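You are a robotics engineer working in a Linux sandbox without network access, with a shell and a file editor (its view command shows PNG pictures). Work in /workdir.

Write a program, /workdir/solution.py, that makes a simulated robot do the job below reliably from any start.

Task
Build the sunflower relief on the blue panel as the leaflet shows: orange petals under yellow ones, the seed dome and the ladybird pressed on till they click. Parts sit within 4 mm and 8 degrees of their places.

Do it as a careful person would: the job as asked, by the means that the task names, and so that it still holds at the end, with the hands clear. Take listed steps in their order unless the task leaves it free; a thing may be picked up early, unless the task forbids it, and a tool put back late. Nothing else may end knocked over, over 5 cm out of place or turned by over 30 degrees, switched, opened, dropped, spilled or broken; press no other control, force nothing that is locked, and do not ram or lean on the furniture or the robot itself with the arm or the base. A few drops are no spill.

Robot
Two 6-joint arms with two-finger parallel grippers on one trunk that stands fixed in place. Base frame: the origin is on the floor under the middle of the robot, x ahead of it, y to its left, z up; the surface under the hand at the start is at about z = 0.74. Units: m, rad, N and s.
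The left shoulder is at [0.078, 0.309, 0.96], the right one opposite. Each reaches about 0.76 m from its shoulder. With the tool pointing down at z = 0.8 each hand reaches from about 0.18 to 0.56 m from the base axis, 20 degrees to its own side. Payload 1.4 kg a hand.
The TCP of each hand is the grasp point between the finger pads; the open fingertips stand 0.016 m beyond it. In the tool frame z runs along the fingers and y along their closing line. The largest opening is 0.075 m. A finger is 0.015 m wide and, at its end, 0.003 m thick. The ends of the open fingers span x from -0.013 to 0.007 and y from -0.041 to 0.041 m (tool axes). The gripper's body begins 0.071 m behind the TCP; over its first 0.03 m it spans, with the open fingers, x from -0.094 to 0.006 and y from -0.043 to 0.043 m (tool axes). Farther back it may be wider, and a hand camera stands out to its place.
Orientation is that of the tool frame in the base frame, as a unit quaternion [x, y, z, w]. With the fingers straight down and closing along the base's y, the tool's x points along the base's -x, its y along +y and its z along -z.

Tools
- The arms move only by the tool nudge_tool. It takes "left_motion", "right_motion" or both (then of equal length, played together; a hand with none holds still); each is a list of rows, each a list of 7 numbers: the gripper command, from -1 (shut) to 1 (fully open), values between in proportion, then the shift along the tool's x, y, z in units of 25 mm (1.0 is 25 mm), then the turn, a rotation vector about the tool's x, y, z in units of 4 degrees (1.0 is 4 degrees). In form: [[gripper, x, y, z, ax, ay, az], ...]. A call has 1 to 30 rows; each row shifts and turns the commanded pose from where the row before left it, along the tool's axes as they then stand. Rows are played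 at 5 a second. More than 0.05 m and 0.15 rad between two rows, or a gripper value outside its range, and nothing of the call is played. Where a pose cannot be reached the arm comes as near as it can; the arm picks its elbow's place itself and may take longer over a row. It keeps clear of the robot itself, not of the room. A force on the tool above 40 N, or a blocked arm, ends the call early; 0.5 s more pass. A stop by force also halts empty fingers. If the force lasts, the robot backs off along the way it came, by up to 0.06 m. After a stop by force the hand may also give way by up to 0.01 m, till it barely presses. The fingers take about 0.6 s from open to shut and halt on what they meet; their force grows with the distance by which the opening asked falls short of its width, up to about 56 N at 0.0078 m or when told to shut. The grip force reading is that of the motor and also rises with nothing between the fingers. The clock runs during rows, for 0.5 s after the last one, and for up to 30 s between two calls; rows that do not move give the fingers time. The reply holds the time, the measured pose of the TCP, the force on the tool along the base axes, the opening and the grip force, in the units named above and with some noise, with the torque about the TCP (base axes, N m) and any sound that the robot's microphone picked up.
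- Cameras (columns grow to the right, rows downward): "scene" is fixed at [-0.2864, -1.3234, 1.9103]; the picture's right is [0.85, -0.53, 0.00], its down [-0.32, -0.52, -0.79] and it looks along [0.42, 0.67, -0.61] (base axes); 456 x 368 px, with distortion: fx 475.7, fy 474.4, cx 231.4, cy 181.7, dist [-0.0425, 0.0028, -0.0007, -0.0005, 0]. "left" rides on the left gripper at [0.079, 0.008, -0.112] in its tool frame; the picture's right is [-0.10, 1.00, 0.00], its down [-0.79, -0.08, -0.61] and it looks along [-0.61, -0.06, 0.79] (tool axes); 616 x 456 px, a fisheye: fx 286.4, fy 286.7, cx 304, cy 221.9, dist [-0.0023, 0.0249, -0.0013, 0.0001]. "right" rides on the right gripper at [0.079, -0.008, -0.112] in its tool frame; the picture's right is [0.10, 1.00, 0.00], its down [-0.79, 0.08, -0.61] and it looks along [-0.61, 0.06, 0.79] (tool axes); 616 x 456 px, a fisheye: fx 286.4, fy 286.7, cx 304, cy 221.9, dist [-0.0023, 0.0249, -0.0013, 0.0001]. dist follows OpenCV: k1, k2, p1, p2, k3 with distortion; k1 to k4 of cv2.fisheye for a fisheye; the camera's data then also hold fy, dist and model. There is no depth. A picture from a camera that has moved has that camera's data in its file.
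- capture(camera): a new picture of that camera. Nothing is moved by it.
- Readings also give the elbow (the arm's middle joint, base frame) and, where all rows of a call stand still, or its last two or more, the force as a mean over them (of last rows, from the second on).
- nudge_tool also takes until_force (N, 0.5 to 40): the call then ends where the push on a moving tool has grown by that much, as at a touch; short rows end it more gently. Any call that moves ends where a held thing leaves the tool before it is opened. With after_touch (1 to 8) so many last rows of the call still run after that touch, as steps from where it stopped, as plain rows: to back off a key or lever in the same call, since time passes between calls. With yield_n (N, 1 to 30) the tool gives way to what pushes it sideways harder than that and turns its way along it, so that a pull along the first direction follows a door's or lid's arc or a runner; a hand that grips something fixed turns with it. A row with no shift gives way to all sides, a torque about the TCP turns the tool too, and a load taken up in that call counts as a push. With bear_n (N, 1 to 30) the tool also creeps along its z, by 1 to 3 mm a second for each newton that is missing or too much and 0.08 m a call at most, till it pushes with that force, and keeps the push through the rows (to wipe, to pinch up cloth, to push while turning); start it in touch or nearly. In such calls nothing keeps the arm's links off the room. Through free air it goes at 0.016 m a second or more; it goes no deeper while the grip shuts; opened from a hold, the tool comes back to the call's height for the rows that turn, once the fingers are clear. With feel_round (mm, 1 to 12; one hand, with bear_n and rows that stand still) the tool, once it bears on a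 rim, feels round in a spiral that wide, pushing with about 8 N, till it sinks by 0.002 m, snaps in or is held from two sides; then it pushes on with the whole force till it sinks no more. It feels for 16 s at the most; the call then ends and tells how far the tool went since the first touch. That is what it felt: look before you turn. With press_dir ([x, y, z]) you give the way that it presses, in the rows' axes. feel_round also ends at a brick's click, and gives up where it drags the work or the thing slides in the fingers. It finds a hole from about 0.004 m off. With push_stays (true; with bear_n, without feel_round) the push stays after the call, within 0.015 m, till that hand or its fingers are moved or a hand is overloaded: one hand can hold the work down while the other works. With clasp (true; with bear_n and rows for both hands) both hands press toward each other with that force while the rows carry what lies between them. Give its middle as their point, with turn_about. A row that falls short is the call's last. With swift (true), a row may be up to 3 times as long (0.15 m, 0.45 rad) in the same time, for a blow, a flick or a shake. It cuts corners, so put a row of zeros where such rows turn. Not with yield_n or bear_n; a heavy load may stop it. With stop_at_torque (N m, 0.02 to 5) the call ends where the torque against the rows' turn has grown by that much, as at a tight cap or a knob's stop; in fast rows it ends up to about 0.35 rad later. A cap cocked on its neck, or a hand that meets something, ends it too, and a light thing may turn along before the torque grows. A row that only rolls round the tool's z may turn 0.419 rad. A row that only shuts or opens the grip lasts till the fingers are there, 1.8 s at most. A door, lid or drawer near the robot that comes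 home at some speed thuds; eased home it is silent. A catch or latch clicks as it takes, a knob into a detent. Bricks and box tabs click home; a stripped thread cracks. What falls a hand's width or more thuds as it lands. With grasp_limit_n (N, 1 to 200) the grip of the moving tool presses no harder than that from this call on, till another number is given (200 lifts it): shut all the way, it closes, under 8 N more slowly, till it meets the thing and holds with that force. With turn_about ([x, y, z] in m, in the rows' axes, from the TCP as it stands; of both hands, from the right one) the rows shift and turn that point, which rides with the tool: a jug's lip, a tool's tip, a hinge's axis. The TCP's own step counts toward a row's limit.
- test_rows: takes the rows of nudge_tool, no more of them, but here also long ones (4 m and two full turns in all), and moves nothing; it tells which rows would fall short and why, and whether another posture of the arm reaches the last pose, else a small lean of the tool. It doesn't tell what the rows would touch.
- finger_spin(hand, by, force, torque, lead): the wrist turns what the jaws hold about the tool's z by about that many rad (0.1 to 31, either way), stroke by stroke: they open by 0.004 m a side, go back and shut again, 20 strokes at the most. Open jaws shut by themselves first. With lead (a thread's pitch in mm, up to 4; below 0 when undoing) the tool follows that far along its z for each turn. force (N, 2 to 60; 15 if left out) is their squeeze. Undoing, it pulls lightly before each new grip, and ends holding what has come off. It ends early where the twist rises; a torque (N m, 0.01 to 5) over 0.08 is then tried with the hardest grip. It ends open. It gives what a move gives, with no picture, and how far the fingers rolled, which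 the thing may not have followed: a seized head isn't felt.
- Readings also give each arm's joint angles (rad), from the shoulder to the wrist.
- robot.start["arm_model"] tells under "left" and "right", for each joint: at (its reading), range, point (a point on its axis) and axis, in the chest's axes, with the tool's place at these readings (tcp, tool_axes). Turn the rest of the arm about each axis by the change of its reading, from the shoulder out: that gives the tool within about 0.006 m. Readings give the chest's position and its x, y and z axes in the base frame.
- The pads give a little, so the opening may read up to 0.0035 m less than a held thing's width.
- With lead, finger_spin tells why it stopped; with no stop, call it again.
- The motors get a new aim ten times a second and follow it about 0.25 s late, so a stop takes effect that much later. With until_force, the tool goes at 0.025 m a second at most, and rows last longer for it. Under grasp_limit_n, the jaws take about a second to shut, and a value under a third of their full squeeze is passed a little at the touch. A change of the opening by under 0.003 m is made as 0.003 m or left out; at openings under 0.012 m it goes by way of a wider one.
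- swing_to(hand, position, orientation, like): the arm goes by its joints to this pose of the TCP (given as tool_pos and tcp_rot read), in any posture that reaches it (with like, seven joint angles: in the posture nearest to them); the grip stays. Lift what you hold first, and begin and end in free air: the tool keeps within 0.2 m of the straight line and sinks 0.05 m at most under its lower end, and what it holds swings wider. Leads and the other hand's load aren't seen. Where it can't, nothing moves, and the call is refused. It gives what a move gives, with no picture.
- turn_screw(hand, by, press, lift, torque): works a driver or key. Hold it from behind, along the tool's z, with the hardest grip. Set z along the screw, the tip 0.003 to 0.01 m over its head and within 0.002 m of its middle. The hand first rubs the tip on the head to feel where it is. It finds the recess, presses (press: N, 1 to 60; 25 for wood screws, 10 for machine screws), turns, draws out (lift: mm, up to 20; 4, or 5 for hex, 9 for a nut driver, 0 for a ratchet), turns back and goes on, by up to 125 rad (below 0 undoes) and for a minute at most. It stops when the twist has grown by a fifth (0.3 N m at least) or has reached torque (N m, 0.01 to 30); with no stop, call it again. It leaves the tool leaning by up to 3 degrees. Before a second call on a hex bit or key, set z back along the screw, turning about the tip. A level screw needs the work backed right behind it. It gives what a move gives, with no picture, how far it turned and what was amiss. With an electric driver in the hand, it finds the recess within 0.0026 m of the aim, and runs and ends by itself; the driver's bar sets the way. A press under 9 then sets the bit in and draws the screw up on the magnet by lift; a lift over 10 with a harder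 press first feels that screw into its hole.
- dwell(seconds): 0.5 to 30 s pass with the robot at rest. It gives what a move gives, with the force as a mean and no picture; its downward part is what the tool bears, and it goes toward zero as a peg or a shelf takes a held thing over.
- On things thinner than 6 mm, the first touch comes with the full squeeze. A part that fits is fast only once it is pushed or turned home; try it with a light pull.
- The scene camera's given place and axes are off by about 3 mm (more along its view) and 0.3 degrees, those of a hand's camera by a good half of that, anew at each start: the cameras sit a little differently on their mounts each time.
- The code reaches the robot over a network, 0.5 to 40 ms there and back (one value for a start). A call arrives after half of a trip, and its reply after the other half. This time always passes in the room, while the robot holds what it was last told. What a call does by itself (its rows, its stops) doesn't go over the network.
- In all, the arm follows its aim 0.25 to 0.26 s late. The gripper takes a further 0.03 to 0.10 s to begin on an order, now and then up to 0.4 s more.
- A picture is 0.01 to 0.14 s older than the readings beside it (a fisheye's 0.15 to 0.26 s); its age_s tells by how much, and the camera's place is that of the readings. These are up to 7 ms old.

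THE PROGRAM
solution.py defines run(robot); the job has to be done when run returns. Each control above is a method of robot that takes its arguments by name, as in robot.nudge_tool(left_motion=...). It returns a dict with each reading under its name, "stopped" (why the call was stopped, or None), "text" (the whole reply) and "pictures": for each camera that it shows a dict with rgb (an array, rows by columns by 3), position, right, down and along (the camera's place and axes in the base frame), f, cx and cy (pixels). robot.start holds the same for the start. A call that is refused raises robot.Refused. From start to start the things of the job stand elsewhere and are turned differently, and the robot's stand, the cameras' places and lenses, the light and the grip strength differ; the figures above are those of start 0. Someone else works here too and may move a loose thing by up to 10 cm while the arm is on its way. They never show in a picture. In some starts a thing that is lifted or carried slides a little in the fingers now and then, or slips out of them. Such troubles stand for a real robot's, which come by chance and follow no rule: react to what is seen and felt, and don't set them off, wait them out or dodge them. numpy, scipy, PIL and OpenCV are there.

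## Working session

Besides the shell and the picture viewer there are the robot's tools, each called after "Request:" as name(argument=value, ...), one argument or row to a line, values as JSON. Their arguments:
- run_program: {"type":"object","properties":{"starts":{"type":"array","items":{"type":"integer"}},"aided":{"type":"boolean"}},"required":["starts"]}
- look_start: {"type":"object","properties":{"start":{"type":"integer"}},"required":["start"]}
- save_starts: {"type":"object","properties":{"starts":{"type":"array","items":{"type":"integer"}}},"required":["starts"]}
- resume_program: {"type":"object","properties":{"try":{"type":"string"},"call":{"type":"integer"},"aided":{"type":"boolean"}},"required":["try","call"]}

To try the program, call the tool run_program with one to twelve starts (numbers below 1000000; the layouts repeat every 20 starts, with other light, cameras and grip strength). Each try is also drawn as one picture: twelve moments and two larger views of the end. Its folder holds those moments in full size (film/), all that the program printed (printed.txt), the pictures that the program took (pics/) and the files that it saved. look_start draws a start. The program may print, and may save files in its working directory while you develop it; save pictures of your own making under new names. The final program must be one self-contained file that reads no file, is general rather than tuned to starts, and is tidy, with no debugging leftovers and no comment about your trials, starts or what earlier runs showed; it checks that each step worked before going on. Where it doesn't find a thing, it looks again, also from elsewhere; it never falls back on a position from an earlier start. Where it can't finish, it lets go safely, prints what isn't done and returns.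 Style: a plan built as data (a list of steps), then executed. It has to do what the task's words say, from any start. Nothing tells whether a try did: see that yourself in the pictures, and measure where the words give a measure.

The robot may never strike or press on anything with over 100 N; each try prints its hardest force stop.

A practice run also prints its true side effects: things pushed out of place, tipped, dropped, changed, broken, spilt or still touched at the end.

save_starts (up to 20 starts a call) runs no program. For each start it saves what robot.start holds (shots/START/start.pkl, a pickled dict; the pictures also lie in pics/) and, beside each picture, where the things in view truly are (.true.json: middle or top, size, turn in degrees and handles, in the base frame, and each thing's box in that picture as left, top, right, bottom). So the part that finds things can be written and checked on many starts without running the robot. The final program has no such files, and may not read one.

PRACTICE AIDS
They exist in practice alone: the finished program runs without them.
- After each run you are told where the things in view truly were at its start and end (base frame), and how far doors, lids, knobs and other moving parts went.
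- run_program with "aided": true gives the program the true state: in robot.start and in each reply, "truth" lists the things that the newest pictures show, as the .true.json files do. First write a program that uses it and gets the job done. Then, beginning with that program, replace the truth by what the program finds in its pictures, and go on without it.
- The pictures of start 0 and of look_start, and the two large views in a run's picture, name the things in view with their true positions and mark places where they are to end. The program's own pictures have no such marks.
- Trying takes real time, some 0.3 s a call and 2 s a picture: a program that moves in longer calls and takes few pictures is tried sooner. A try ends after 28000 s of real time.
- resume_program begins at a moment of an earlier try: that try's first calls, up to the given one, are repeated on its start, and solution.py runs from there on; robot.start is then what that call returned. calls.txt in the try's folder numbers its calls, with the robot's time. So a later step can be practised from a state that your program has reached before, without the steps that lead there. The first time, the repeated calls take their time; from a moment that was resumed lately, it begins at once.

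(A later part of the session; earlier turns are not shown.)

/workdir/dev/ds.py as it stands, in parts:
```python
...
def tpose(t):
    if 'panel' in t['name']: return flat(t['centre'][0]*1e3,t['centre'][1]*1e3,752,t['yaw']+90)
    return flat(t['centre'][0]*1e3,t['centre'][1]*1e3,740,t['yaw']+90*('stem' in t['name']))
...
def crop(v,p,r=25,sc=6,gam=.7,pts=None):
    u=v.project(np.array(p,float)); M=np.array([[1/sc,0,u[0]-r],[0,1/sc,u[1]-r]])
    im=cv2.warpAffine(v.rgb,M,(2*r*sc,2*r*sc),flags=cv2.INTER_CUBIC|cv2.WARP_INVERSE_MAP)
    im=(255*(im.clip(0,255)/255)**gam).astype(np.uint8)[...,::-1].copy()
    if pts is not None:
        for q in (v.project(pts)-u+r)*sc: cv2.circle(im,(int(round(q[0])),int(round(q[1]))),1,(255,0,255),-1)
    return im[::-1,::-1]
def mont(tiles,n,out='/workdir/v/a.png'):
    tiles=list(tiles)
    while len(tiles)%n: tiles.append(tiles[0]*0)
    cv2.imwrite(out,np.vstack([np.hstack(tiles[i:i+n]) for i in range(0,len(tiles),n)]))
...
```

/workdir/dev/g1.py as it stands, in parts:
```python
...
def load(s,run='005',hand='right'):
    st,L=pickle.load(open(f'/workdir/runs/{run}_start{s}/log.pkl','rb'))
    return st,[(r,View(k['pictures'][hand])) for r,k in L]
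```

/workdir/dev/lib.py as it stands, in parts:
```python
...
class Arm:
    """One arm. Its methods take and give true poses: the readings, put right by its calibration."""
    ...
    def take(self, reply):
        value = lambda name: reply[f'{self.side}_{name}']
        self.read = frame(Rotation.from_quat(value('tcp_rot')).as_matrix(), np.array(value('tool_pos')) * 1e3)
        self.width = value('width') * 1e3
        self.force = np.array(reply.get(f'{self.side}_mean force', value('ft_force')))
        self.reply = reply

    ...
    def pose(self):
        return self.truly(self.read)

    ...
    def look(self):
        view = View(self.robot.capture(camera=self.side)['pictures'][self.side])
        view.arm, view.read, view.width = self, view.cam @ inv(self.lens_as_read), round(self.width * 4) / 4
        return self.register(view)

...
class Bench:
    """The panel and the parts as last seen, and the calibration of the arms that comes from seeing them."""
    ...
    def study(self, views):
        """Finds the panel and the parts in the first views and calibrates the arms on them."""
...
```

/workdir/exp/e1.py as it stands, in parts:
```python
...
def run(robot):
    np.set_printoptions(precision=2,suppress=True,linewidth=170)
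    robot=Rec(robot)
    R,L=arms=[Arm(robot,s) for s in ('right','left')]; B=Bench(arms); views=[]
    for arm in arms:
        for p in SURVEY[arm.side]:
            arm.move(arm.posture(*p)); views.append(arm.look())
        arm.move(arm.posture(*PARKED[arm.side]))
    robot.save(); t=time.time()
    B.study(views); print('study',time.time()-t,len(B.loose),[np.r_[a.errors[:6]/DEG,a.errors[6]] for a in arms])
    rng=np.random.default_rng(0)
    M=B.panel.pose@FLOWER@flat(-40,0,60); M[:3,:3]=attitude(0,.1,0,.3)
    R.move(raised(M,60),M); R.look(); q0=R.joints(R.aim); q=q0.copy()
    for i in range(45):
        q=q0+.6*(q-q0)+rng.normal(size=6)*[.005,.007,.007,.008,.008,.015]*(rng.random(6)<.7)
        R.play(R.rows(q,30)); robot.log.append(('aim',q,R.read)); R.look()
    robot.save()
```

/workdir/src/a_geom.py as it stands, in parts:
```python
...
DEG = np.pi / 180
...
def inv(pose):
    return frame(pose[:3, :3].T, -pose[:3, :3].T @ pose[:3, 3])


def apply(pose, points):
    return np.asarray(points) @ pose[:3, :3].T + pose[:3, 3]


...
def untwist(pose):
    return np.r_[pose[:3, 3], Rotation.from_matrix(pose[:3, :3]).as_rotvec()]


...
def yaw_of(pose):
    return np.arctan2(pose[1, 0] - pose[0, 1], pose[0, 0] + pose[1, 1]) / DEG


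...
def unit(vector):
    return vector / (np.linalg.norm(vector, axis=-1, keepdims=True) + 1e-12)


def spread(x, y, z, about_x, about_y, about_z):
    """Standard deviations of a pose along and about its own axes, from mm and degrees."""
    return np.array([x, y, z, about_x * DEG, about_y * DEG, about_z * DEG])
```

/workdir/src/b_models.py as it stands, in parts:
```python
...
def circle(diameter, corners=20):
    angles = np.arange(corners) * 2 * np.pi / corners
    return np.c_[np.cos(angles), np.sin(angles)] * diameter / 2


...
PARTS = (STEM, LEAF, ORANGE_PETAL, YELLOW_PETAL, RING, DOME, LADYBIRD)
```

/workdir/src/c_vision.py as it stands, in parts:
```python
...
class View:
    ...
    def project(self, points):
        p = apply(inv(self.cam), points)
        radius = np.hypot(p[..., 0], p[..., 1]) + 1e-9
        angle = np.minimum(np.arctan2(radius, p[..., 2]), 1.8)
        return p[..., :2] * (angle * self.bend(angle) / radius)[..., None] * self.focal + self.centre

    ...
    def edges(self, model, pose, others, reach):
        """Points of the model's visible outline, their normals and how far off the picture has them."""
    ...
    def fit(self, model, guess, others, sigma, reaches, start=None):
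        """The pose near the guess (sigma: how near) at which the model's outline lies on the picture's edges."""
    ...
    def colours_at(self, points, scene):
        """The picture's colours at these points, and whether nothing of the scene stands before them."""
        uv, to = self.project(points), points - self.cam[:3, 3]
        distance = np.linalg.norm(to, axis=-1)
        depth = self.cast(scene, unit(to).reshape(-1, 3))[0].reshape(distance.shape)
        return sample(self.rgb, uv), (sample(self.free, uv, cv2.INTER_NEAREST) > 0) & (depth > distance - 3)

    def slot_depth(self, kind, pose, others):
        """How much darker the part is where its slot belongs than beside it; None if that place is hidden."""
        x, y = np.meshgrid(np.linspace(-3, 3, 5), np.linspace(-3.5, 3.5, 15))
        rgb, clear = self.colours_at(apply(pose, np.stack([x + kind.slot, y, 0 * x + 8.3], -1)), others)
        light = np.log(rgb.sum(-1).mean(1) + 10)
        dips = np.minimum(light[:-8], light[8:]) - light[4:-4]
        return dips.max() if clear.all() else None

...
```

```bash
cd /workdir/dev; cat >> ds.py <<'E'
class Replay:
    def __init__(s,path): s.start,s.log=pickle.load(open(path,'rb')); s.i=0
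    def __getattr__(s,n):
        def f(**k):
            while s.log[s.i][0]!=n: s.i+=1
            s.i+=1; return s.log[s.i-1][2]
        return f
def surveyed(path):
    robot=Replay(path); arms=[Arm(robot,s) for s in ('right','left')]; B=Bench(arms); views=[]
    for n,k,r in robot.log:
        if len(views)==12: break
        if n=='nudge_tool':
            for a in arms: a.take(r)
        if n=='capture': views.append(arms[k['camera']=='left'].look())
    return robot,arms,B,views
E
cat > t6.py <<'E'
from ds import *
import cProfile,pstats
for s in [4,7,12,3]:
    robot,arms,B,views=surveyed(f'../runs/008_start{s}/log.pkl')
    if s==4:
        cProfile.run('B.study(views)','/tmp/p'); pstats.Stats('/tmp/p').sort_stats('cumtime').print_stats(14)
    else: B.study(views)
    tr=[t for t in robot.start['truth']]
    print(s,'panel',B.panel.pose[:2,3],yaw_of(B.panel.pose),[views.index(v) for v,t,_,_ in B.sightings if t is B.panel],[(inv(a.lens_as_read)@a.lens)[:3,3] for a in arms])
    for th in B.loose:
        c=[t for t in tr if np.linalg.norm(np.array(t['centre'][:2])*1e3-th.pose[:2,3])<15]
        S=[(views.index(v),untwist(inv(t.pose)@v.cam@m)[:3]) for v,t,m,_ in B.sightings if t is th]
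        print('  ',th.kind.name.ljust(13),th.pose[:2,3].round(),(c[0]['name'][:6],(th.pose[:2,3]-tpose(c[0])[:2,3]).round(1),round((yaw_of(th.pose)-yaw_of(tpose(c[0]))+180)%360-180)) if c else '',[i for i,_ in S],np.abs([e for _,e in S]).max(0).round(1))
E
python t6.py 2>&1 | cut -c1-170 | grep -v '^$'
```

```text
Sun Dec 27 17:31:39 2026    /tmp/p
         9276270 function calls (9259374 primitive calls) in 16.593 seconds
   Ordered by: cumulative time
   List reduced from 256 to 14 due to restriction <14>
   ncalls  tottime  percall  cumtime  percall filename:lineno(function)
        1    0.000    0.000   16.593   16.593 {built-in method builtins.exec}
        1    0.000    0.000   16.593   16.593 <string>:1(<module>)
        1    0.000    0.000   16.593   16.593 /workdir/dev/lib.py:718(study)
       12    0.004    0.000   13.104    1.092 /workdir/dev/lib.py:668(search_parts)
     1163    0.296    0.000   10.929    0.009 /workdir/dev/lib.py:385(fit)
      743    0.008    0.000    9.993    0.013 /workdir/dev/lib.py:658(check_part)
     3867    0.294    0.000    9.004    0.002 /workdir/dev/lib.py:363(edges)
     4590    0.457    0.000    4.948    0.001 /workdir/dev/lib.py:320(cast)
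   145015    2.955    0.000    4.344    0.000 /workdir/dev/lib.py:99(hit)
      838    0.316    0.000    3.335    0.004 /workdir/dev/lib.py:421(guesses)
    13596    2.631    0.000    2.631    0.000 {matchTemplate}
     3867    0.237    0.000    2.052    0.001 /workdir/dev/lib.py:121(outline)
     3867    0.475    0.000    1.400    0.000 /workdir/dev/lib.py:331(colour_edges)
     7826    0.143    0.000    1.267    0.000 /workdir/dev/lib.py:108(rim)
4 panel [ 516.38 -262.3 ] 1.4514960446790064 [0, 1, 2, 3, 4, 7, 8, 9, 6] [array([-0.03,  1.2 ,  1.59]), array([ 0.81, -0.74,  2.89])]
   stem          [ 493. -415.]  [0, 0, 1, 1, 2, 2, 3, 3, 4, 4, 8] [8.1 5.7 1.5]
   leaf          [ 447. -584.]  [0, 1, 3] [3.  1.9 1.7]
   leaf          [ 397. -501.]  [0, 1, 2, 2, 3] [1.1 2.2 1.3]
   seed ring     [ 613. -485.]  [0, 1, 3] [1.2 1.4 2.3]
   seed dome     [ 513. -501.]  [0, 1, 2, 3, 4] [7.6 9.6 1. ]
   ladybird      [ 620. -408.]  [0, 2] [2.5 2.9 0. ]
   orange petal  [619. -44.]  [2, 5, 7, 9] [4.1 3.9 1.2]
   yellow petal  [ 580. -111.]  [2, 2, 2] [0.7 0.3 1.2]
   orange petal  [375.  31.] ('orange', array([ 4.2, 10.1]), 1) [3, 5, 6, 7, 9] [3.6 1.9 2.3]
   stem          [ 477. -410.]  [4] [1.5 2.  1.9]
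   orange petal  [ 365. -112.] ('orange', array([ 9.1, 10. ]), 1) [4, 5, 6, 8] [2.1 5.2 2. ]
   yellow petal  [481. -60.] ('yellow', array([ 5.9, 12.8]), 2) [4, 4] [0.9 0.2 0.8]
   yellow petal  [ 482. -113.]  [4, 5, 5, 5, 8] [4.1 1.  1.3]
   yellow petal  [365. 146.] ('yellow', array([ 1.2, 12.7]), 1) [4, 4, 8, 9, 10] [3.1 4.  1.7]
   seed ring     [ 604. -475.]  [4] [3.5 3.4 2.3]
   orange petal  [484. 125.]  [5] [1.7 0.6 1.8]
   yellow petal  [625.  37.]  [7, 8, 9] [3.  2.3 1.5]
   seed dome     [491. 307.]  [7, 10] [7.  1.6 1.2]
7 panel [ 392.06 -126.83] -0.2283166439463899 [2, 3, 4, 5, 6, 7, 8, 9, 10, 11, 0, 1] [array([ 1.22, -0.23,  1.78]), array([ 0.32, -2.35,  1.48])]
   stem          [ 281. -294.]  [0, 0, 1, 1, 3, 3, 4, 4, 7, 7, 8, 8, 9] [6.1 4.2 1.7]
   leaf          [ 559. -398.] ('green ', array([-12.8,  -4. ]), -1) [0, 2] [0.2 3.3 0.7]
   leaf          [ 251. -379.]  [0, 3, 4] [1.  2.3 2.5]
   seed ring     [ 544. -281.]  [0, 0, 1, 2, 7, 8] [4.5 3.  1.2]
   seed dome     [ 455. -285.]  [0, 1, 2, 3, 7, 8] [2.9 3.3 2.1]
   ladybird      [ 376. -435.]  [1, 2, 3] [1.6 2.  0.8]
   orange petal  [250.  31.] ('orange', array([-13.2,  -2.2]), 0) [3, 8, 9] [1.7 0.8 2.2]
   orange petal  [261. 171.] ('orange', array([-12. ,  -0.1]), 0) [3, 10, 11] [3.8 7.3 2.1]
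   orange petal  [361. 329.] ('orange', array([-10.8,   0.6]), -1) [4, 7, 11, 11] [0.7 1.3 2.2]
   yellow petal  [247. 275.] ('yellow', array([-11.4,   1.8]), 0) [4, 10, 11] [1.  1.8 2.9]
   orange petal  [511. 276.] ('orange', array([-9.2,  0.4]), 0) [6] [0.4 1.1 2.5]
   yellow petal  [520.  98.] ('yellow', array([-10.5,  -1.6]), 1) [6, 9] [2.2 0.9 0.6]
   yellow petal  [490. 178.] ('yellow', array([-10.4,  -2.4]), 0) [6, 7, 8] [2.  1.5 2.3]
   orange petal  [418.  99.] ('orange', array([-10.8,  -1.7]), 0) [7, 8, 9, 10] [2.4 2.1 1.6]
   yellow petal  [404.  23.] ('yellow', array([-12.4,  -5.4]), 1) [7, 7] [0.4 0.4 2.1]
   stem          [ 267. -297.]  [8] [0. 0. 0.]
   yellow petal  [311.  82.] ('yellow', array([-11.2,  -0.8]), -1) [8, 8, 9, 9, 10, 10] [1.1 1.1 1.2]
   seed dome     [382. 454.]  [10] [0.5 0.8 1. ]
12 panel [ 384.33 -219.56] 1.0081635007283152 [3, 4, 5, 7, 8, 9, 0, 1, 2, 6] [array([ 0.54, -2.95,  2.44]), array([0., 0., 0.])]
   stem          [ 354. -363.] ('flower', array([1.5, 3. ]), 180) [0, 1, 2, 4] [1.2 1.2 3.1]
   leaf          [ 260. -490.] ('green ', array([1.5, 3.2]), -1) [0, 0] [0. 0. 0.]
   leaf          [ 374. -546.] ('green ', array([2.7, 1.2]), 0) [0, 1, 1, 2, 3] [1.3 2.7 1. ]
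   seed ring     [ 534. -414.]  [0, 1, 2, 3, 4] [2.8 2.3 1.7]
   seed dome     [ 322. -429.]  [0, 1, 2, 3, 4] [1.4 1.6 1.1]
   ladybird      [ 475. -566.]  [1, 2, 2, 3, 3] [1.4 2.7 1.3]
   orange petal  [513.   1.] ('orange', array([0.3, 7.1]), 1) [2] [0.  0.2 0.1]
   orange petal  [280. -56.] ('orange', array([-1.1,  4.3]), -1) [4] [0.2 0.2 1.9]
   orange petal  [398.  -7.] ('orange', array([-0.5,  3.6]), 0) [4, 5, 7, 8, 8] [4.4 2.6 1.4]
   orange petal  [365. 163.] ('orange', array([-2.5,  5.5]), 0) [4, 4, 6, 6, 6, 7, 7, 10] [1.7 2.6 1.9]
   yellow petal  [386. -73.] ('yellow', array([0. , 3.7]), 0) [4, 8] [3.4 2.9 1.2]
   yellow petal  [282. 182.] ('yellow', array([-2.6,  7.2]), 0) [4, 10, 11] [0.9 2.1 0.5]
   yellow petal  [535. -66.] ('yellow', array([3.2, 4.1]), 0) [5] [0.2 0.1 0.4]
   orange petal  [506.  58.] ('orange', array([-2.2,  3.5]), 2) [7] [0.4 0.1 1. ]
   yellow petal  [379.  67.] ('yellow', array([-1.6,  3.4]), 0) [7, 8, 9] [2.2 0.9 1.4]
   yellow petal  [262.  24.] ('yellow', array([-1.9,  2.8]), 0) [8, 9, 10] [1.1 3.2 3. ]
3 panel [407.54 -99.86] -3.417979549108453 [4, 5, 6, 7, 8, 9, 10, 11, 2, 3] [array([ 0.6 , -2.82,  1.62]), array([ 0.89, -2.18,  2.96])]
   stem          [ 334. -247.]  [0, 0, 1, 1, 3, 7, 7, 8, 8, 10] [3.5 6.7 3.9]
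   leaf          [ 278. -362.]  [0, 1, 3, 4] [1.4 1.9 1. ]
   leaf          [ 511. -279.]  [0, 1, 2, 3, 5] [5.7 2.1 1.4]
   seed ring     [ 396. -346.]  [0, 1, 2, 3, 4, 8] [3.1 7.2 2.4]
   seed dome     [ 634. -358.]  [0] [2.  0.  1.3]
   ladybird      [ 466. -409.]  [0, 1, 2, 3, 4] [3.5 3.3 2.7]
   seed dome     [ 647. -355.]  [2] [0.  0.1 0.2]
   orange petal  [324. 274.] ('orange', array([10.5, -7.4]), -3) [4, 4, 10, 11, 11] [2.3 1.9 1.9]
   orange petal  [516. 150.]  [6, 7, 8, 11] [2.5 1.9 1.1]
   orange petal  [615. 329.]  [6] [0.5 0.6 1.5]
   yellow petal  [383. 134.] ('yellow', array([  5.8, -11.1]), -2) [6, 8, 10, 11, 11] [2.7 0.9 1.5]
   yellow petal  [572. 239.]  [6, 7, 10] [0.6 3.1 0.7]
   yellow petal  [487.  60.]  [7, 8, 9, 9, 10] [2.1 2.7 1.1]
   stem          [ 350. -249.]  [8] [0.2 0.3 0.3]
   orange petal  [341.  55.] ('orange', array([  4.5, -11.3]), -2) [8, 9] [1.4 0.5 2.1]
   orange petal  [292. 203.] ('orange', array([ 8.9, -6. ]), -2) [10, 10] [0.2 0.  1. ]
   yellow petal  [283. 136.] ('yellow', array([ 6.8, -6.5]), -2) [10] [0.2 0.4 1.9]
   yellow petal  [403. 223.] ('yellow', array([  9. , -11.3]), -2) [10, 11] [2.2 1.  0.5]
   orange petal  [417. 302.]  [11] [0.1 0.1 0.5]
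   yellow petal  [285. 351.] ('yellow', array([12.8, -6. ]), -2) [11] [0.2 0.2 1.2]
   seed dome     [406. 486.]  [11] [0.2 0.3 0.4]
```

```bash
cd /workdir/dev; cat > t7.py <<'E'
from ds import *
T=[]
for s in [4,7,12,3]:
    robot,arms,B,views=surveyed(f'../runs/008_start{s}/log.pkl')
    B.search_parts=lambda v,k:[]
    B.study(views); print(s,B.panel.pose[:2,3]-tpose(robot.start['truth'][0])[:2,3],[np.r_[a.errors[:6]/DEG,a.errors[6]] for a in arms])
    caps=[i for i,l in enumerate(robot.log) if l[0]=='capture']
    for v,t,m,info in B.sightings:
        i=views.index(v); v.arm.take(robot.log[caps[i]-1][2]); e=untwist(inv(v.tool)@t.pose@inv(m)@inv(v.arm.lens))
        print('  ',i,e[:3],e[3:]/DEG,np.sqrt(np.diag(np.linalg.inv(info)))*[1,1,1,57,57,57],(v.read-v.arm.read)[:3,3])
    if s==4: mont([v.rgb.astype(np.uint8)[::-1,::-1,::-1] for v in views],3)
E
python t7.py
```

```text
4 [12.23 11.3 ] [array([ 1.33, -0.84, -0.06, -2.86, -0.63,  3.92,  0.19]), array([ 1.02, -0.02, -0.3 ,  0.93,  2.01, -1.7 ,  0.65])]
   0 [-1.23  0.27 -0.25] [-0.35  0.06 -0.22] [0.41 0.21 0.39 0.12 0.09 0.07] [-0.38  0.68 -0.03]
   1 [1.06 2.29 2.22] [-0.73 -0.28  0.43] [0.18 0.19 0.22 0.09 0.07 0.05] [-0.07 -0.08  0.08]
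   2 [ 0.87 -1.11  0.43] [ 0.19 -0.26 -0.11] [0.07 0.04 0.1  0.06 0.05 0.03] [-0.37  0.34 -0.04]
   3 [-0.14  0.36 -0.56] [ 0.05 -0.1   0.09] [0.16 0.07 0.18 0.11 0.1  0.04] [0.17 0.   0.05]
   4 [-1.84 -0.21  1.58] [ 0.98 -0.23  0.24] [0.75 0.84 1.11 0.23 0.23 0.14] [-0.12  0.21 -0.01]
   7 [-0.48  0.86 -0.62] [-0.01 -0.12 -0.04] [0.35 0.66 0.53 0.1  0.14 0.15] [-0.45 -0.54  0.32]
   8 [ 0.69 -1.04  4.17] [-0.19  0.01 -0.  ] [0.71 0.59 0.64 0.12 0.1  0.09] [-0.44 -0.69  0.31]
   9 [-2.62  1.    2.71] [-0.31  0.23 -0.03] [1.54 1.68 1.41 0.21 0.21 0.21] [-1.27 -1.    0.22]
   6 [ 0.04 -0.82 -3.02] [ 0.28 -0.31 -0.19] [0.21 0.76 0.45 0.08 0.11 0.14] [-0.4  -0.72  0.18]
7 [-13.17  -0.49] [array([-0.12, -0.57,  0.11,  3.28, -0.3 ,  1.59, -2.45]), array([-0.96,  0.02, -0.38,  3.32,  1.6 , -0.65, -0.23])]
   2 [ 1.   -1.77 -0.13] [0.1  0.   0.08] [0.2  0.25 0.53 0.09 0.13 0.06] [ 0.37 -0.34  0.21]
   3 [-2.2   0.4  -0.23] [-0.08 -0.43  0.17] [0.06 0.11 0.14 0.11 0.1  0.05] [-0.19 -0.25 -0.35]
   4 [-2.    0.22 -0.11] [ 0.28 -0.24  0.06] [0.11 0.05 0.16 0.11 0.09 0.04] [ 0.    0.17 -0.11]
   5 [0.68 0.79 0.86] [ 0.17  0.36 -0.14] [0.05 0.03 0.09 0.07 0.05 0.02] [-0.46  0.17 -0.12]
   6 [ 0.55 -1.06 -1.78] [ 0.04 -0.09 -0.05] [0.11 0.31 0.25 0.07 0.1  0.1 ] [ 0.3   0.69 -0.43]
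   7 [-0.22  2.38 -0.78] [-0.34 -0.03 -0.15] [0.09 0.17 0.21 0.09 0.1  0.07] [ 0.24  0.31 -0.01]
   8 [1.19 0.61 2.01] [-0.22  0.12 -0.06] [0.24 0.22 0.37 0.12 0.1  0.07] [ 0.61  0.91 -0.09]
   9 [-1.9   0.42  2.08] [-0.4   0.08 -0.02] [0.33 0.36 0.46 0.11 0.1  0.07] [1.53 0.54 0.28]
   10 [ 0.52 -2.82  0.97] [ 0.05 -0.25 -0.07] [0.31 0.59 0.53 0.15 0.17 0.13] [0.7  0.1  0.12]
   11 [ 4.28 -1.68 -1.01] [ 0.24 -0.56 -0.3 ] [0.65 1.04 1.   0.2  0.17 0.14] [ 0.42 -0.35 -0.08]
   0 [1.88 0.01 0.09] [-0.4  -0.32 -0.08] [1.07 0.93 1.14 0.3  0.24 0.16] [ 0.32 -0.52  0.24]
   1 [ 3.74  2.22 -0.78] [-0.21 -0.35  0.51] [0.67 1.14 0.97 0.19 0.17 0.15] [ 0.17 -0.01 -0.53]
12 [-0.28  5.42] [array([ 0.44, -0.77, -0.01,  0.06,  0.37,  1.79, -2.03]), array([-1.07,  0.13, -0.19,  1.03,  4.12, -1.96, -1.34])]
   3 [-1.71  0.62 -0.61] [-0.09 -0.29  0.12] [0.04 0.04 0.09 0.08 0.05 0.03] [-0.14 -0.45 -0.21]
   4 [-1.36 -0.66  0.01] [ 0.27 -0.2   0.06] [0.1  0.08 0.19 0.1  0.1  0.04] [-0.3   0.1   0.03]
   5 [-0.23  1.26  1.24] [ 0.16  0.35 -0.16] [0.17 0.12 0.54 0.21 0.16 0.07] [-0.05 -0.61 -0.02]
   7 [ 0.42  0.67 -2.18] [-0.17 -0.29 -0.16] [0.1  0.26 0.24 0.07 0.09 0.08] [-0.16 -0.32  0.2 ]
   8 [ 1.58 -0.27  3.38] [-0.39  0.08 -0.09] [0.3  0.33 0.41 0.13 0.11 0.09] [-0.81 -0.16  0.3 ]
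   9 [-3.21 -1.01  2.59] [-0.33  0.19 -0.23] [0.22 0.49 0.45 0.19 0.15 0.15] [-1.2   0.81 -0.03]
   0 [ 0.34 -0.14 -0.33] [-0.1  -0.1  -0.11] [0.35 0.25 0.45 0.16 0.12 0.06] [0.31 0.48 0.03]
   1 [1.33 1.97 0.34] [-0.25 -0.17  0.29] [0.24 0.43 0.46 0.13 0.12 0.08] [-0.25  0.08 -0.1 ]
   2 [ 0.1  -1.89 -0.09] [0.02 0.05 0.02] [0.07 0.06 0.22 0.07 0.09 0.04] [ 0.02  0.48 -0.21]
   6 [ 3.34 -4.49 -4.04] [ 0.07 -0.54 -0.21] [0.46 1.51 1.05 0.13 0.16 0.18] [-0.27  0.07 -0.22]
3 [-1.36 -9.83] [array([-1.78, -0.25,  0.04,  2.27, -0.51,  2.36, -1.63]), array([-2.  , -0.34, -0.46, -2.06,  0.22,  2.25, -0.2 ])]
   4 [-1.76 -1.03 -0.05] [ 0.26 -0.15  0.11] [0.11 0.06 0.16 0.11 0.08 0.04] [-0.11  0.16 -0.12]
   5 [0.85 0.28 0.55] [-0.06  0.36 -0.2 ] [0.05 0.04 0.08 0.06 0.05 0.02] [-0.06  0.06 -0.14]
   6 [-1.29 -0.55 -1.95] [ 0.2  -0.04  0.05] [0.09 0.23 0.21 0.06 0.08 0.07] [-0.19  0.65 -0.3 ]
   7 [ 0.19  1.79 -0.24] [-0.29 -0.05 -0.11] [0.09 0.13 0.19 0.08 0.08 0.05] [-0.12  0.33 -0.14]
   8 [ 2.1  -0.07  2.7 ] [-0.33  0.18  0.08] [0.14 0.08 0.19 0.09 0.07 0.04] [-0.    0.97 -0.29]
   9 [-0.52 -0.26  1.84] [-0.19  0.36 -0.03] [0.2  0.21 0.31 0.1  0.09 0.06] [ 0.07  1.84 -0.02]
   10 [-0.3  -1.25 -0.84] [-0.02 -0.15  0.04] [0.26 0.35 0.38 0.11 0.09 0.08] [-0.12  0.89 -0.05]
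   11 [-0.02  0.22 -1.68] [ 0.41 -0.37 -0.03] [0.46 0.67 0.69 0.11 0.13 0.1 ] [ 0.51 -0.31 -0.18]
   2 [ 1.72 -0.85 -0.75] [-0.32 -0.1   0.05] [0.14 0.19 0.38 0.11 0.12 0.06] [ 0.58 -0.01 -0.12]
   3 [-1.69  0.92 -0.43] [-0.28 -0.52  0.21] [0.08 0.18 0.19 0.11 0.12 0.06] [-0.2  0.  -0.1]
```

View /workdir/v/a.png

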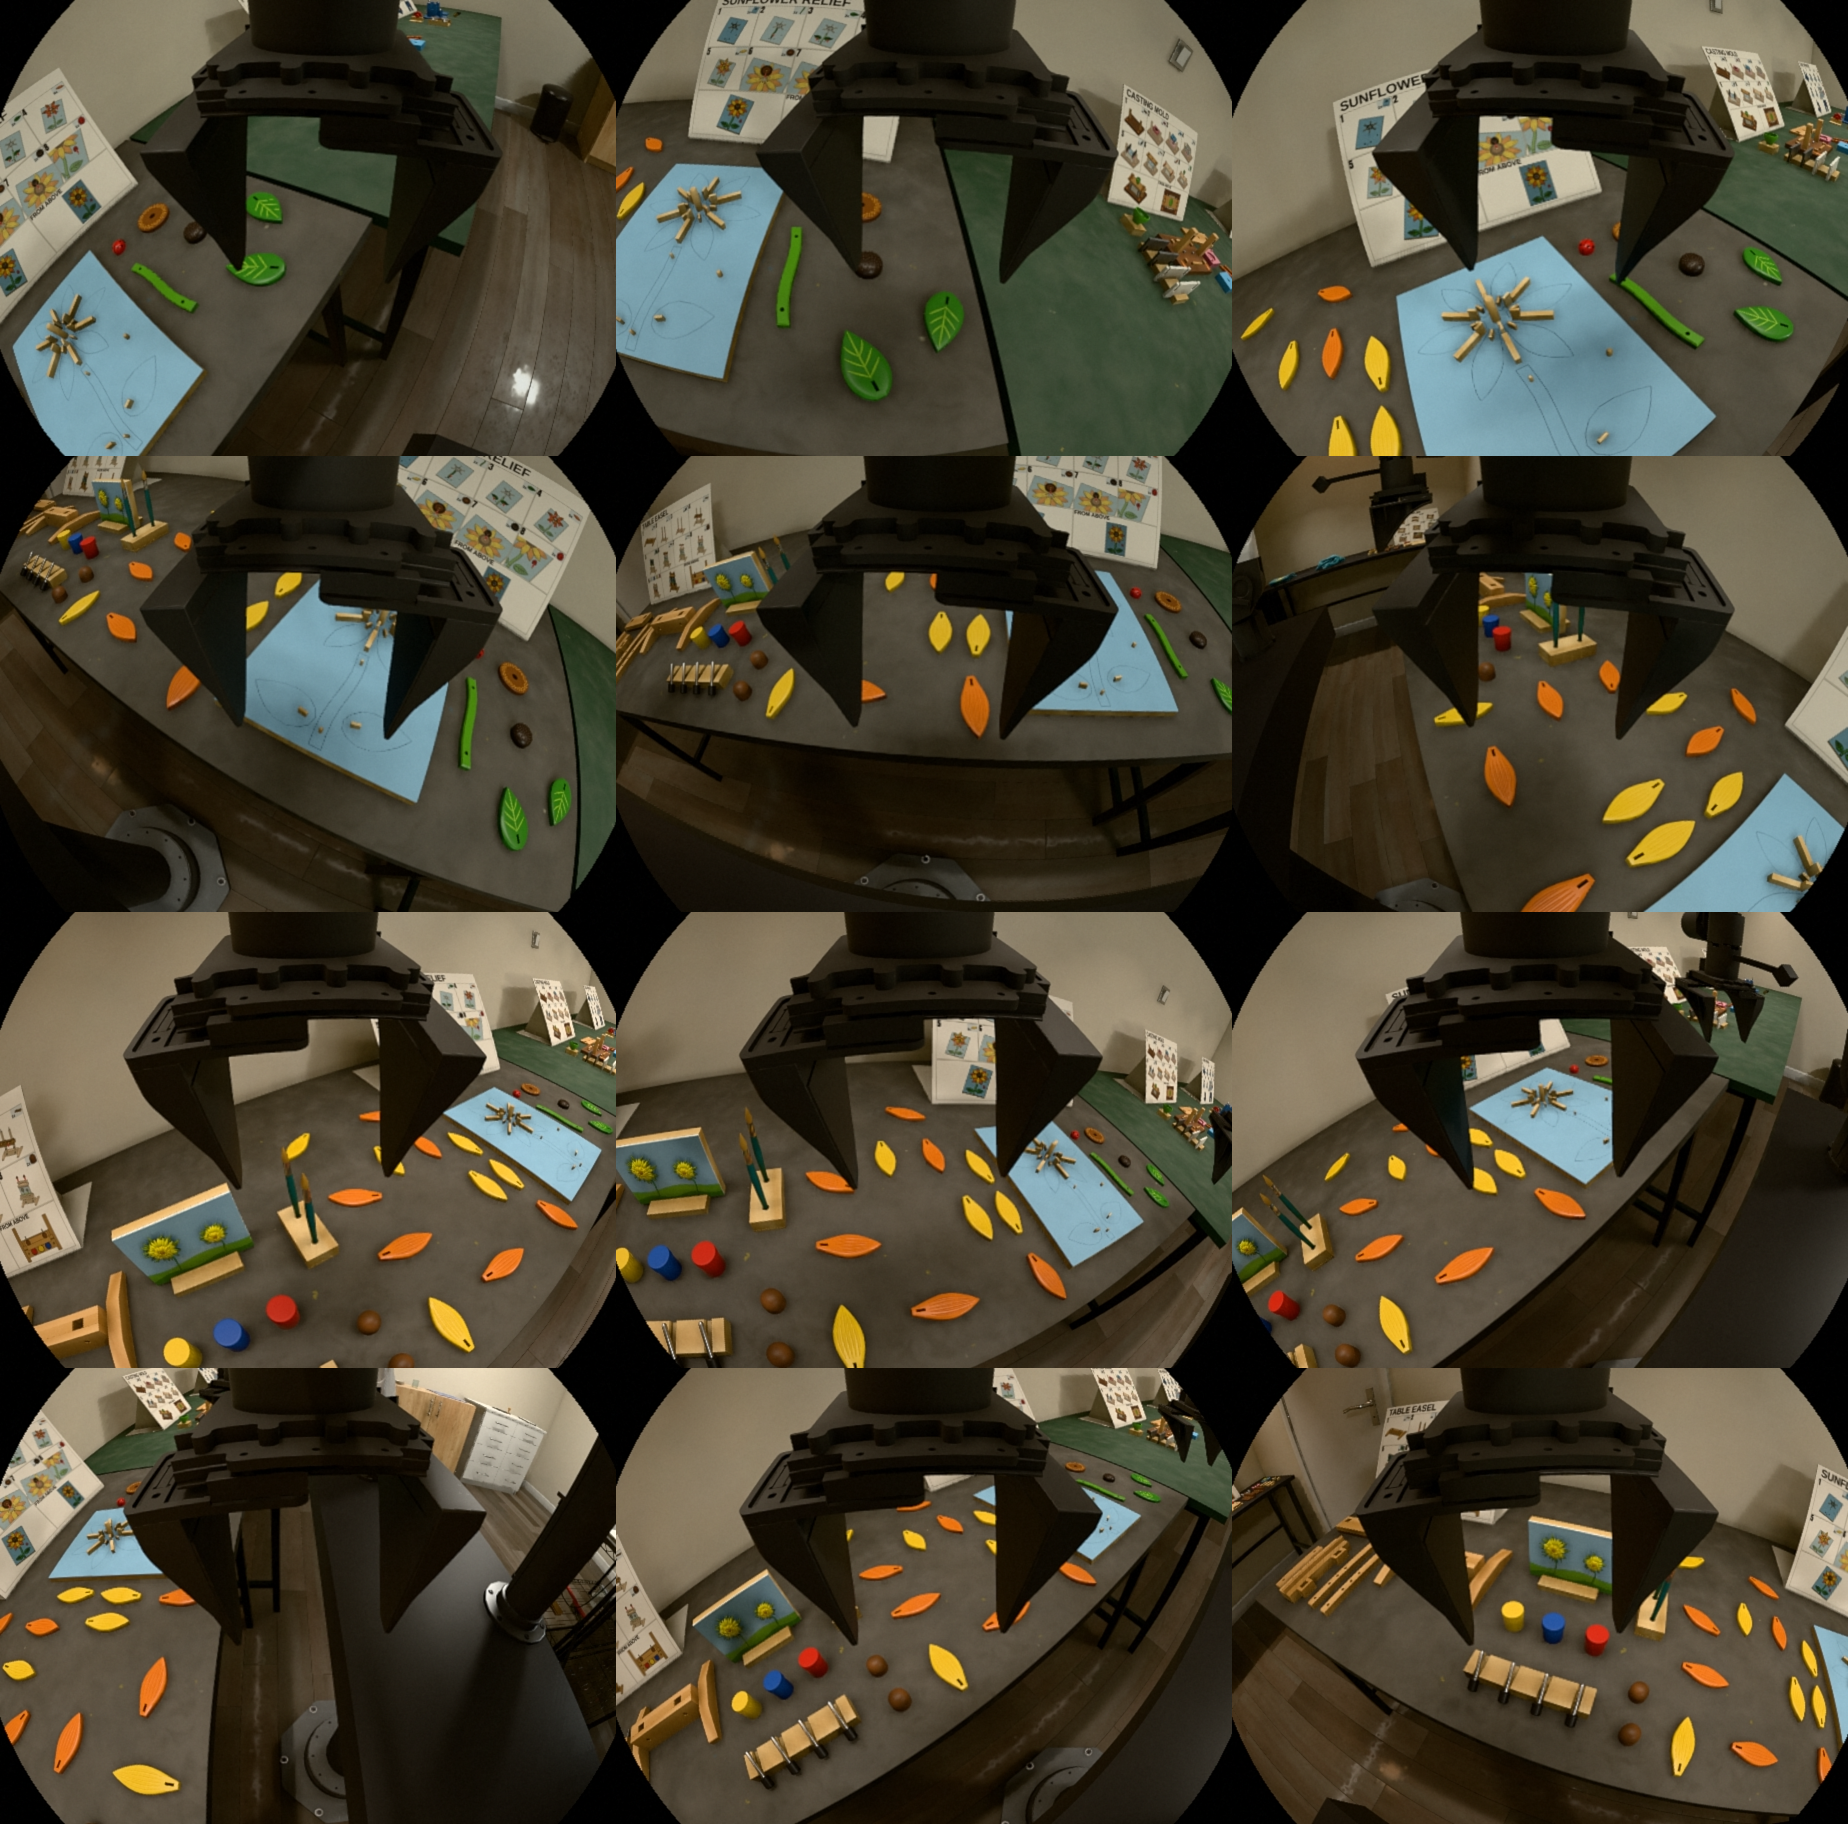

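```bash
cd /workdir/dev; cat > t8.py <<'E'
from ds import *
K={k.name.split()[0]:k for k in PARTS}
for s in [4,7]:
    robot,arms,B,views=surveyed(f'../runs/008_start{s}/log.pkl')
    B.search_parts=lambda v,k:[]
    B.study(views); tr=robot.start['truth']; D=B.panel.pose@inv(tpose(tr[0]))
    for t in tr[1:13]:
        k=K[t['name'].split()[0]]; M=D@tpose(t); out=[]
        for i,v in enumerate(views):
            o=[v.hand,B.panel.body]; rgb,cl=v.colours_at(apply(M,k.points)[None]+[0,0,0],o)
            d=M[:3,3]-v.cam[:3,3]
            if cl.mean()<.8 or unit(d)[2]>-.35: continue
            f=v.fit(k.model,M,o,spread(6,6,2,.7,.7,15),(7,4,2,2)); sl=v.slot_depth(k,f.pose,o)
            out.append(f"{i}:{np.linalg.norm(d):.0f}/{f.support:.2f}/{-1 if sl is None else sl:.2f}")
        print(t['name'][0],M[:2,3].round(),' '.join(out))
E
python t8.py
```

```text
o [742. -33.] 1:684/0.50/-0.02 2:503/0.73/0.14 5:487/0.57/0.12 7:567/0.53/0.01 10:674/0.53/-0.02 11:686/0.52/-0.08
o [480. 118.] 5:393/0.74/0.37 6:388/0.63/0.61 7:366/0.54/0.66 8:434/0.57/0.38 9:414/0.66/0.61 10:437/0.52/0.25 11:450/0.52/0.31
o [376.  29.] 3:420/0.70/0.47 5:312/0.91/0.81 6:415/0.74/0.90 7:344/0.98/0.86 8:360/0.50/0.66 9:376/0.67/0.72 11:446/0.64/0.59
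o [ 365. -114.] 4:323/0.90/0.60 6:514/0.65/0.22 7:408/0.51/0.44 8:382/0.76/0.36 10:485/0.52/-1.00
o [618. -46.] 2:412/0.80/0.34 5:388/0.78/0.45 7:483/0.72/0.22 9:550/0.76/0.28 10:585/0.68/0.05 11:607/0.52/-0.00
o [589. 127.] 5:448/0.73/0.35 6:432/0.52/0.38 7:429/0.58/-1.00 8:517/0.68/0.17 10:511/0.54/0.17 11:515/0.56/0.14
y [482. -62.] 4:402/0.82/0.50 5:302/0.84/0.73 6:492/0.52/0.13 7:415/0.70/0.32 9:467/0.69/0.24 11:542/0.50/0.28
y [366. 141.] 3:508/0.72/0.11 4:413/0.70/0.21 6:358/0.56/0.95 7:326/1.00/-1.00 8:372/0.75/0.80 9:351/0.95/1.24 10:370/0.94/0.64 11:391/0.65/0.72
y [ 480. -115.] 4:396/0.86/0.57 5:290/0.85/1.14 6:529/0.49/0.16 7:440/0.57/0.40 8:448/0.70/0.37 9:492/0.59/0.22 11:575/0.00/-0.02
y [624.  35.] 2:462/0.64/0.23 5:421/0.73/0.29 7:463/0.86/0.30 8:536/0.76/0.30 9:530/0.71/0.53 10:559/0.68/0.13 11:572/0.52/-0.08
y [ 579. -114.] 1:535/0.71/0.16 2:357/0.78/0.61 5:348/0.81/0.82 6:560/0.56/0.01 7:488/0.61/0.19 9:551/0.56/0.27 11:623/0.00/-0.01
y [746. 149.] 2:609/0.61/0.01 6:528/0.68/0.08 8:652/0.53/0.00
o [250.  33.] 3:425/0.96/0.27 4:332/0.65/0.92 5:338/0.60/0.68 6:423/0.51/-1.00 8:318/1.00/1.11 9:346/0.75/0.65 10:376/0.64/0.57
o [416. 100.] 5:382/0.56/0.25 6:381/0.55/0.38 7:347/0.98/0.51 8:400/1.00/0.45 9:384/0.74/0.56 10:409/0.72/0.24 11:430/0.60/0.23
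o [360. 328.] 3:689/0.62/0.17 4:565/0.69/0.22 10:385/0.66/0.47 11:374/0.88/0.49
o [260. 171.] 3:540/0.76/0.26 4:419/0.64/0.41 5:433/0.72/0.17 10:337/1.00/0.85 11:362/1.00/0.76
o [653. 138.] 6:470/1.00/0.12 8:582/0.73/0.10 11:564/0.96/0.07
o [508. 275.] 5:542/0.67/0.13 6:369/0.89/0.44 7:416/0.61/0.33 8:517/0.66/0.13 10:456/0.58/0.07
y [309.  83.] 3:468/0.64/0.15 4:375/0.63/0.37 5:361/0.57/-1.00 6:386/0.54/0.53 8:342/0.91/0.58 9:343/0.98/0.84 10:369/0.80/0.42 11:403/0.59/0.35
y [246. 273.] 3:630/0.65/0.12 4:495/0.69/0.49 5:519/0.58/0.14 10:338/1.00/0.92 11:347/1.00/0.89
y [403.  27.] 5:331/0.63/0.48 6:417/0.61/0.37 7:356/0.95/0.58 8:386/0.93/0.46 9:395/0.94/0.45 10:428/0.94/-1.00 11:459/0.60/0.31
y [487. 179.] 5:459/0.63/0.13 6:372/0.82/0.46 7:381/0.94/0.58 8:466/0.94/0.35 11:442/0.63/0.30
y [517.  99.] 5:414/0.55/0.23 6:411/0.72/0.21 7:395/1.00/-1.00 8:468/0.91/0.18 9:447/0.97/-1.00 10:471/0.97/0.13 11:483/0.91/0.16
y [613. 249.] 5:564/0.52/0.01 6:425/0.60/0.12 7:471/0.72/0.16 8:580/0.69/0.12
```

```bash
cd /workdir/dev; cat > t9.py <<'E'
from ds import *
K={k.name.split()[0]:k for k in PARTS}; T=[]
for s,sel in [(4,[(2,7),(2,6),(3,8),(8,6),(7,7)]),(7,[(1,4),(2,5),(7,6),(9,5),(3,10)])]:
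    robot,arms,B,views=surveyed(f'../runs/008_start{s}/log.pkl')
    B.search_parts=lambda v,k:[]
    B.study(views); tr=robot.start['truth']; D=B.panel.pose@inv(tpose(tr[0]))
    for j,i in sel:
        t=tr[j]; k=K[t['name'].split()[0]]; M=D@tpose(t); v=views[i]; o=[v.hand,B.panel.body]
        f=v.fit(k.model,M,o,spread(6,6,2,.7,.7,15),(7,4,2,2)); X,n,off,ok,_=v.edges(k.model,f.pose,o,3)
        im=crop(v,f.pose[:3,3],40,5,pts=apply(f.pose,X))[::-1,::-1].copy(); u=v.project(f.pose[:3,3])
        for q in ((v.project(apply(f.pose,X))+off[:,None]*n-u+40)*5)[ok]: cv2.circle(im,(int(q[0]),int(q[1])),1,(255,255,0),-1)
        T.append(im[::-1,::-1])
mont(T,5)
E
python t9.py
```

```text
(no output)
```

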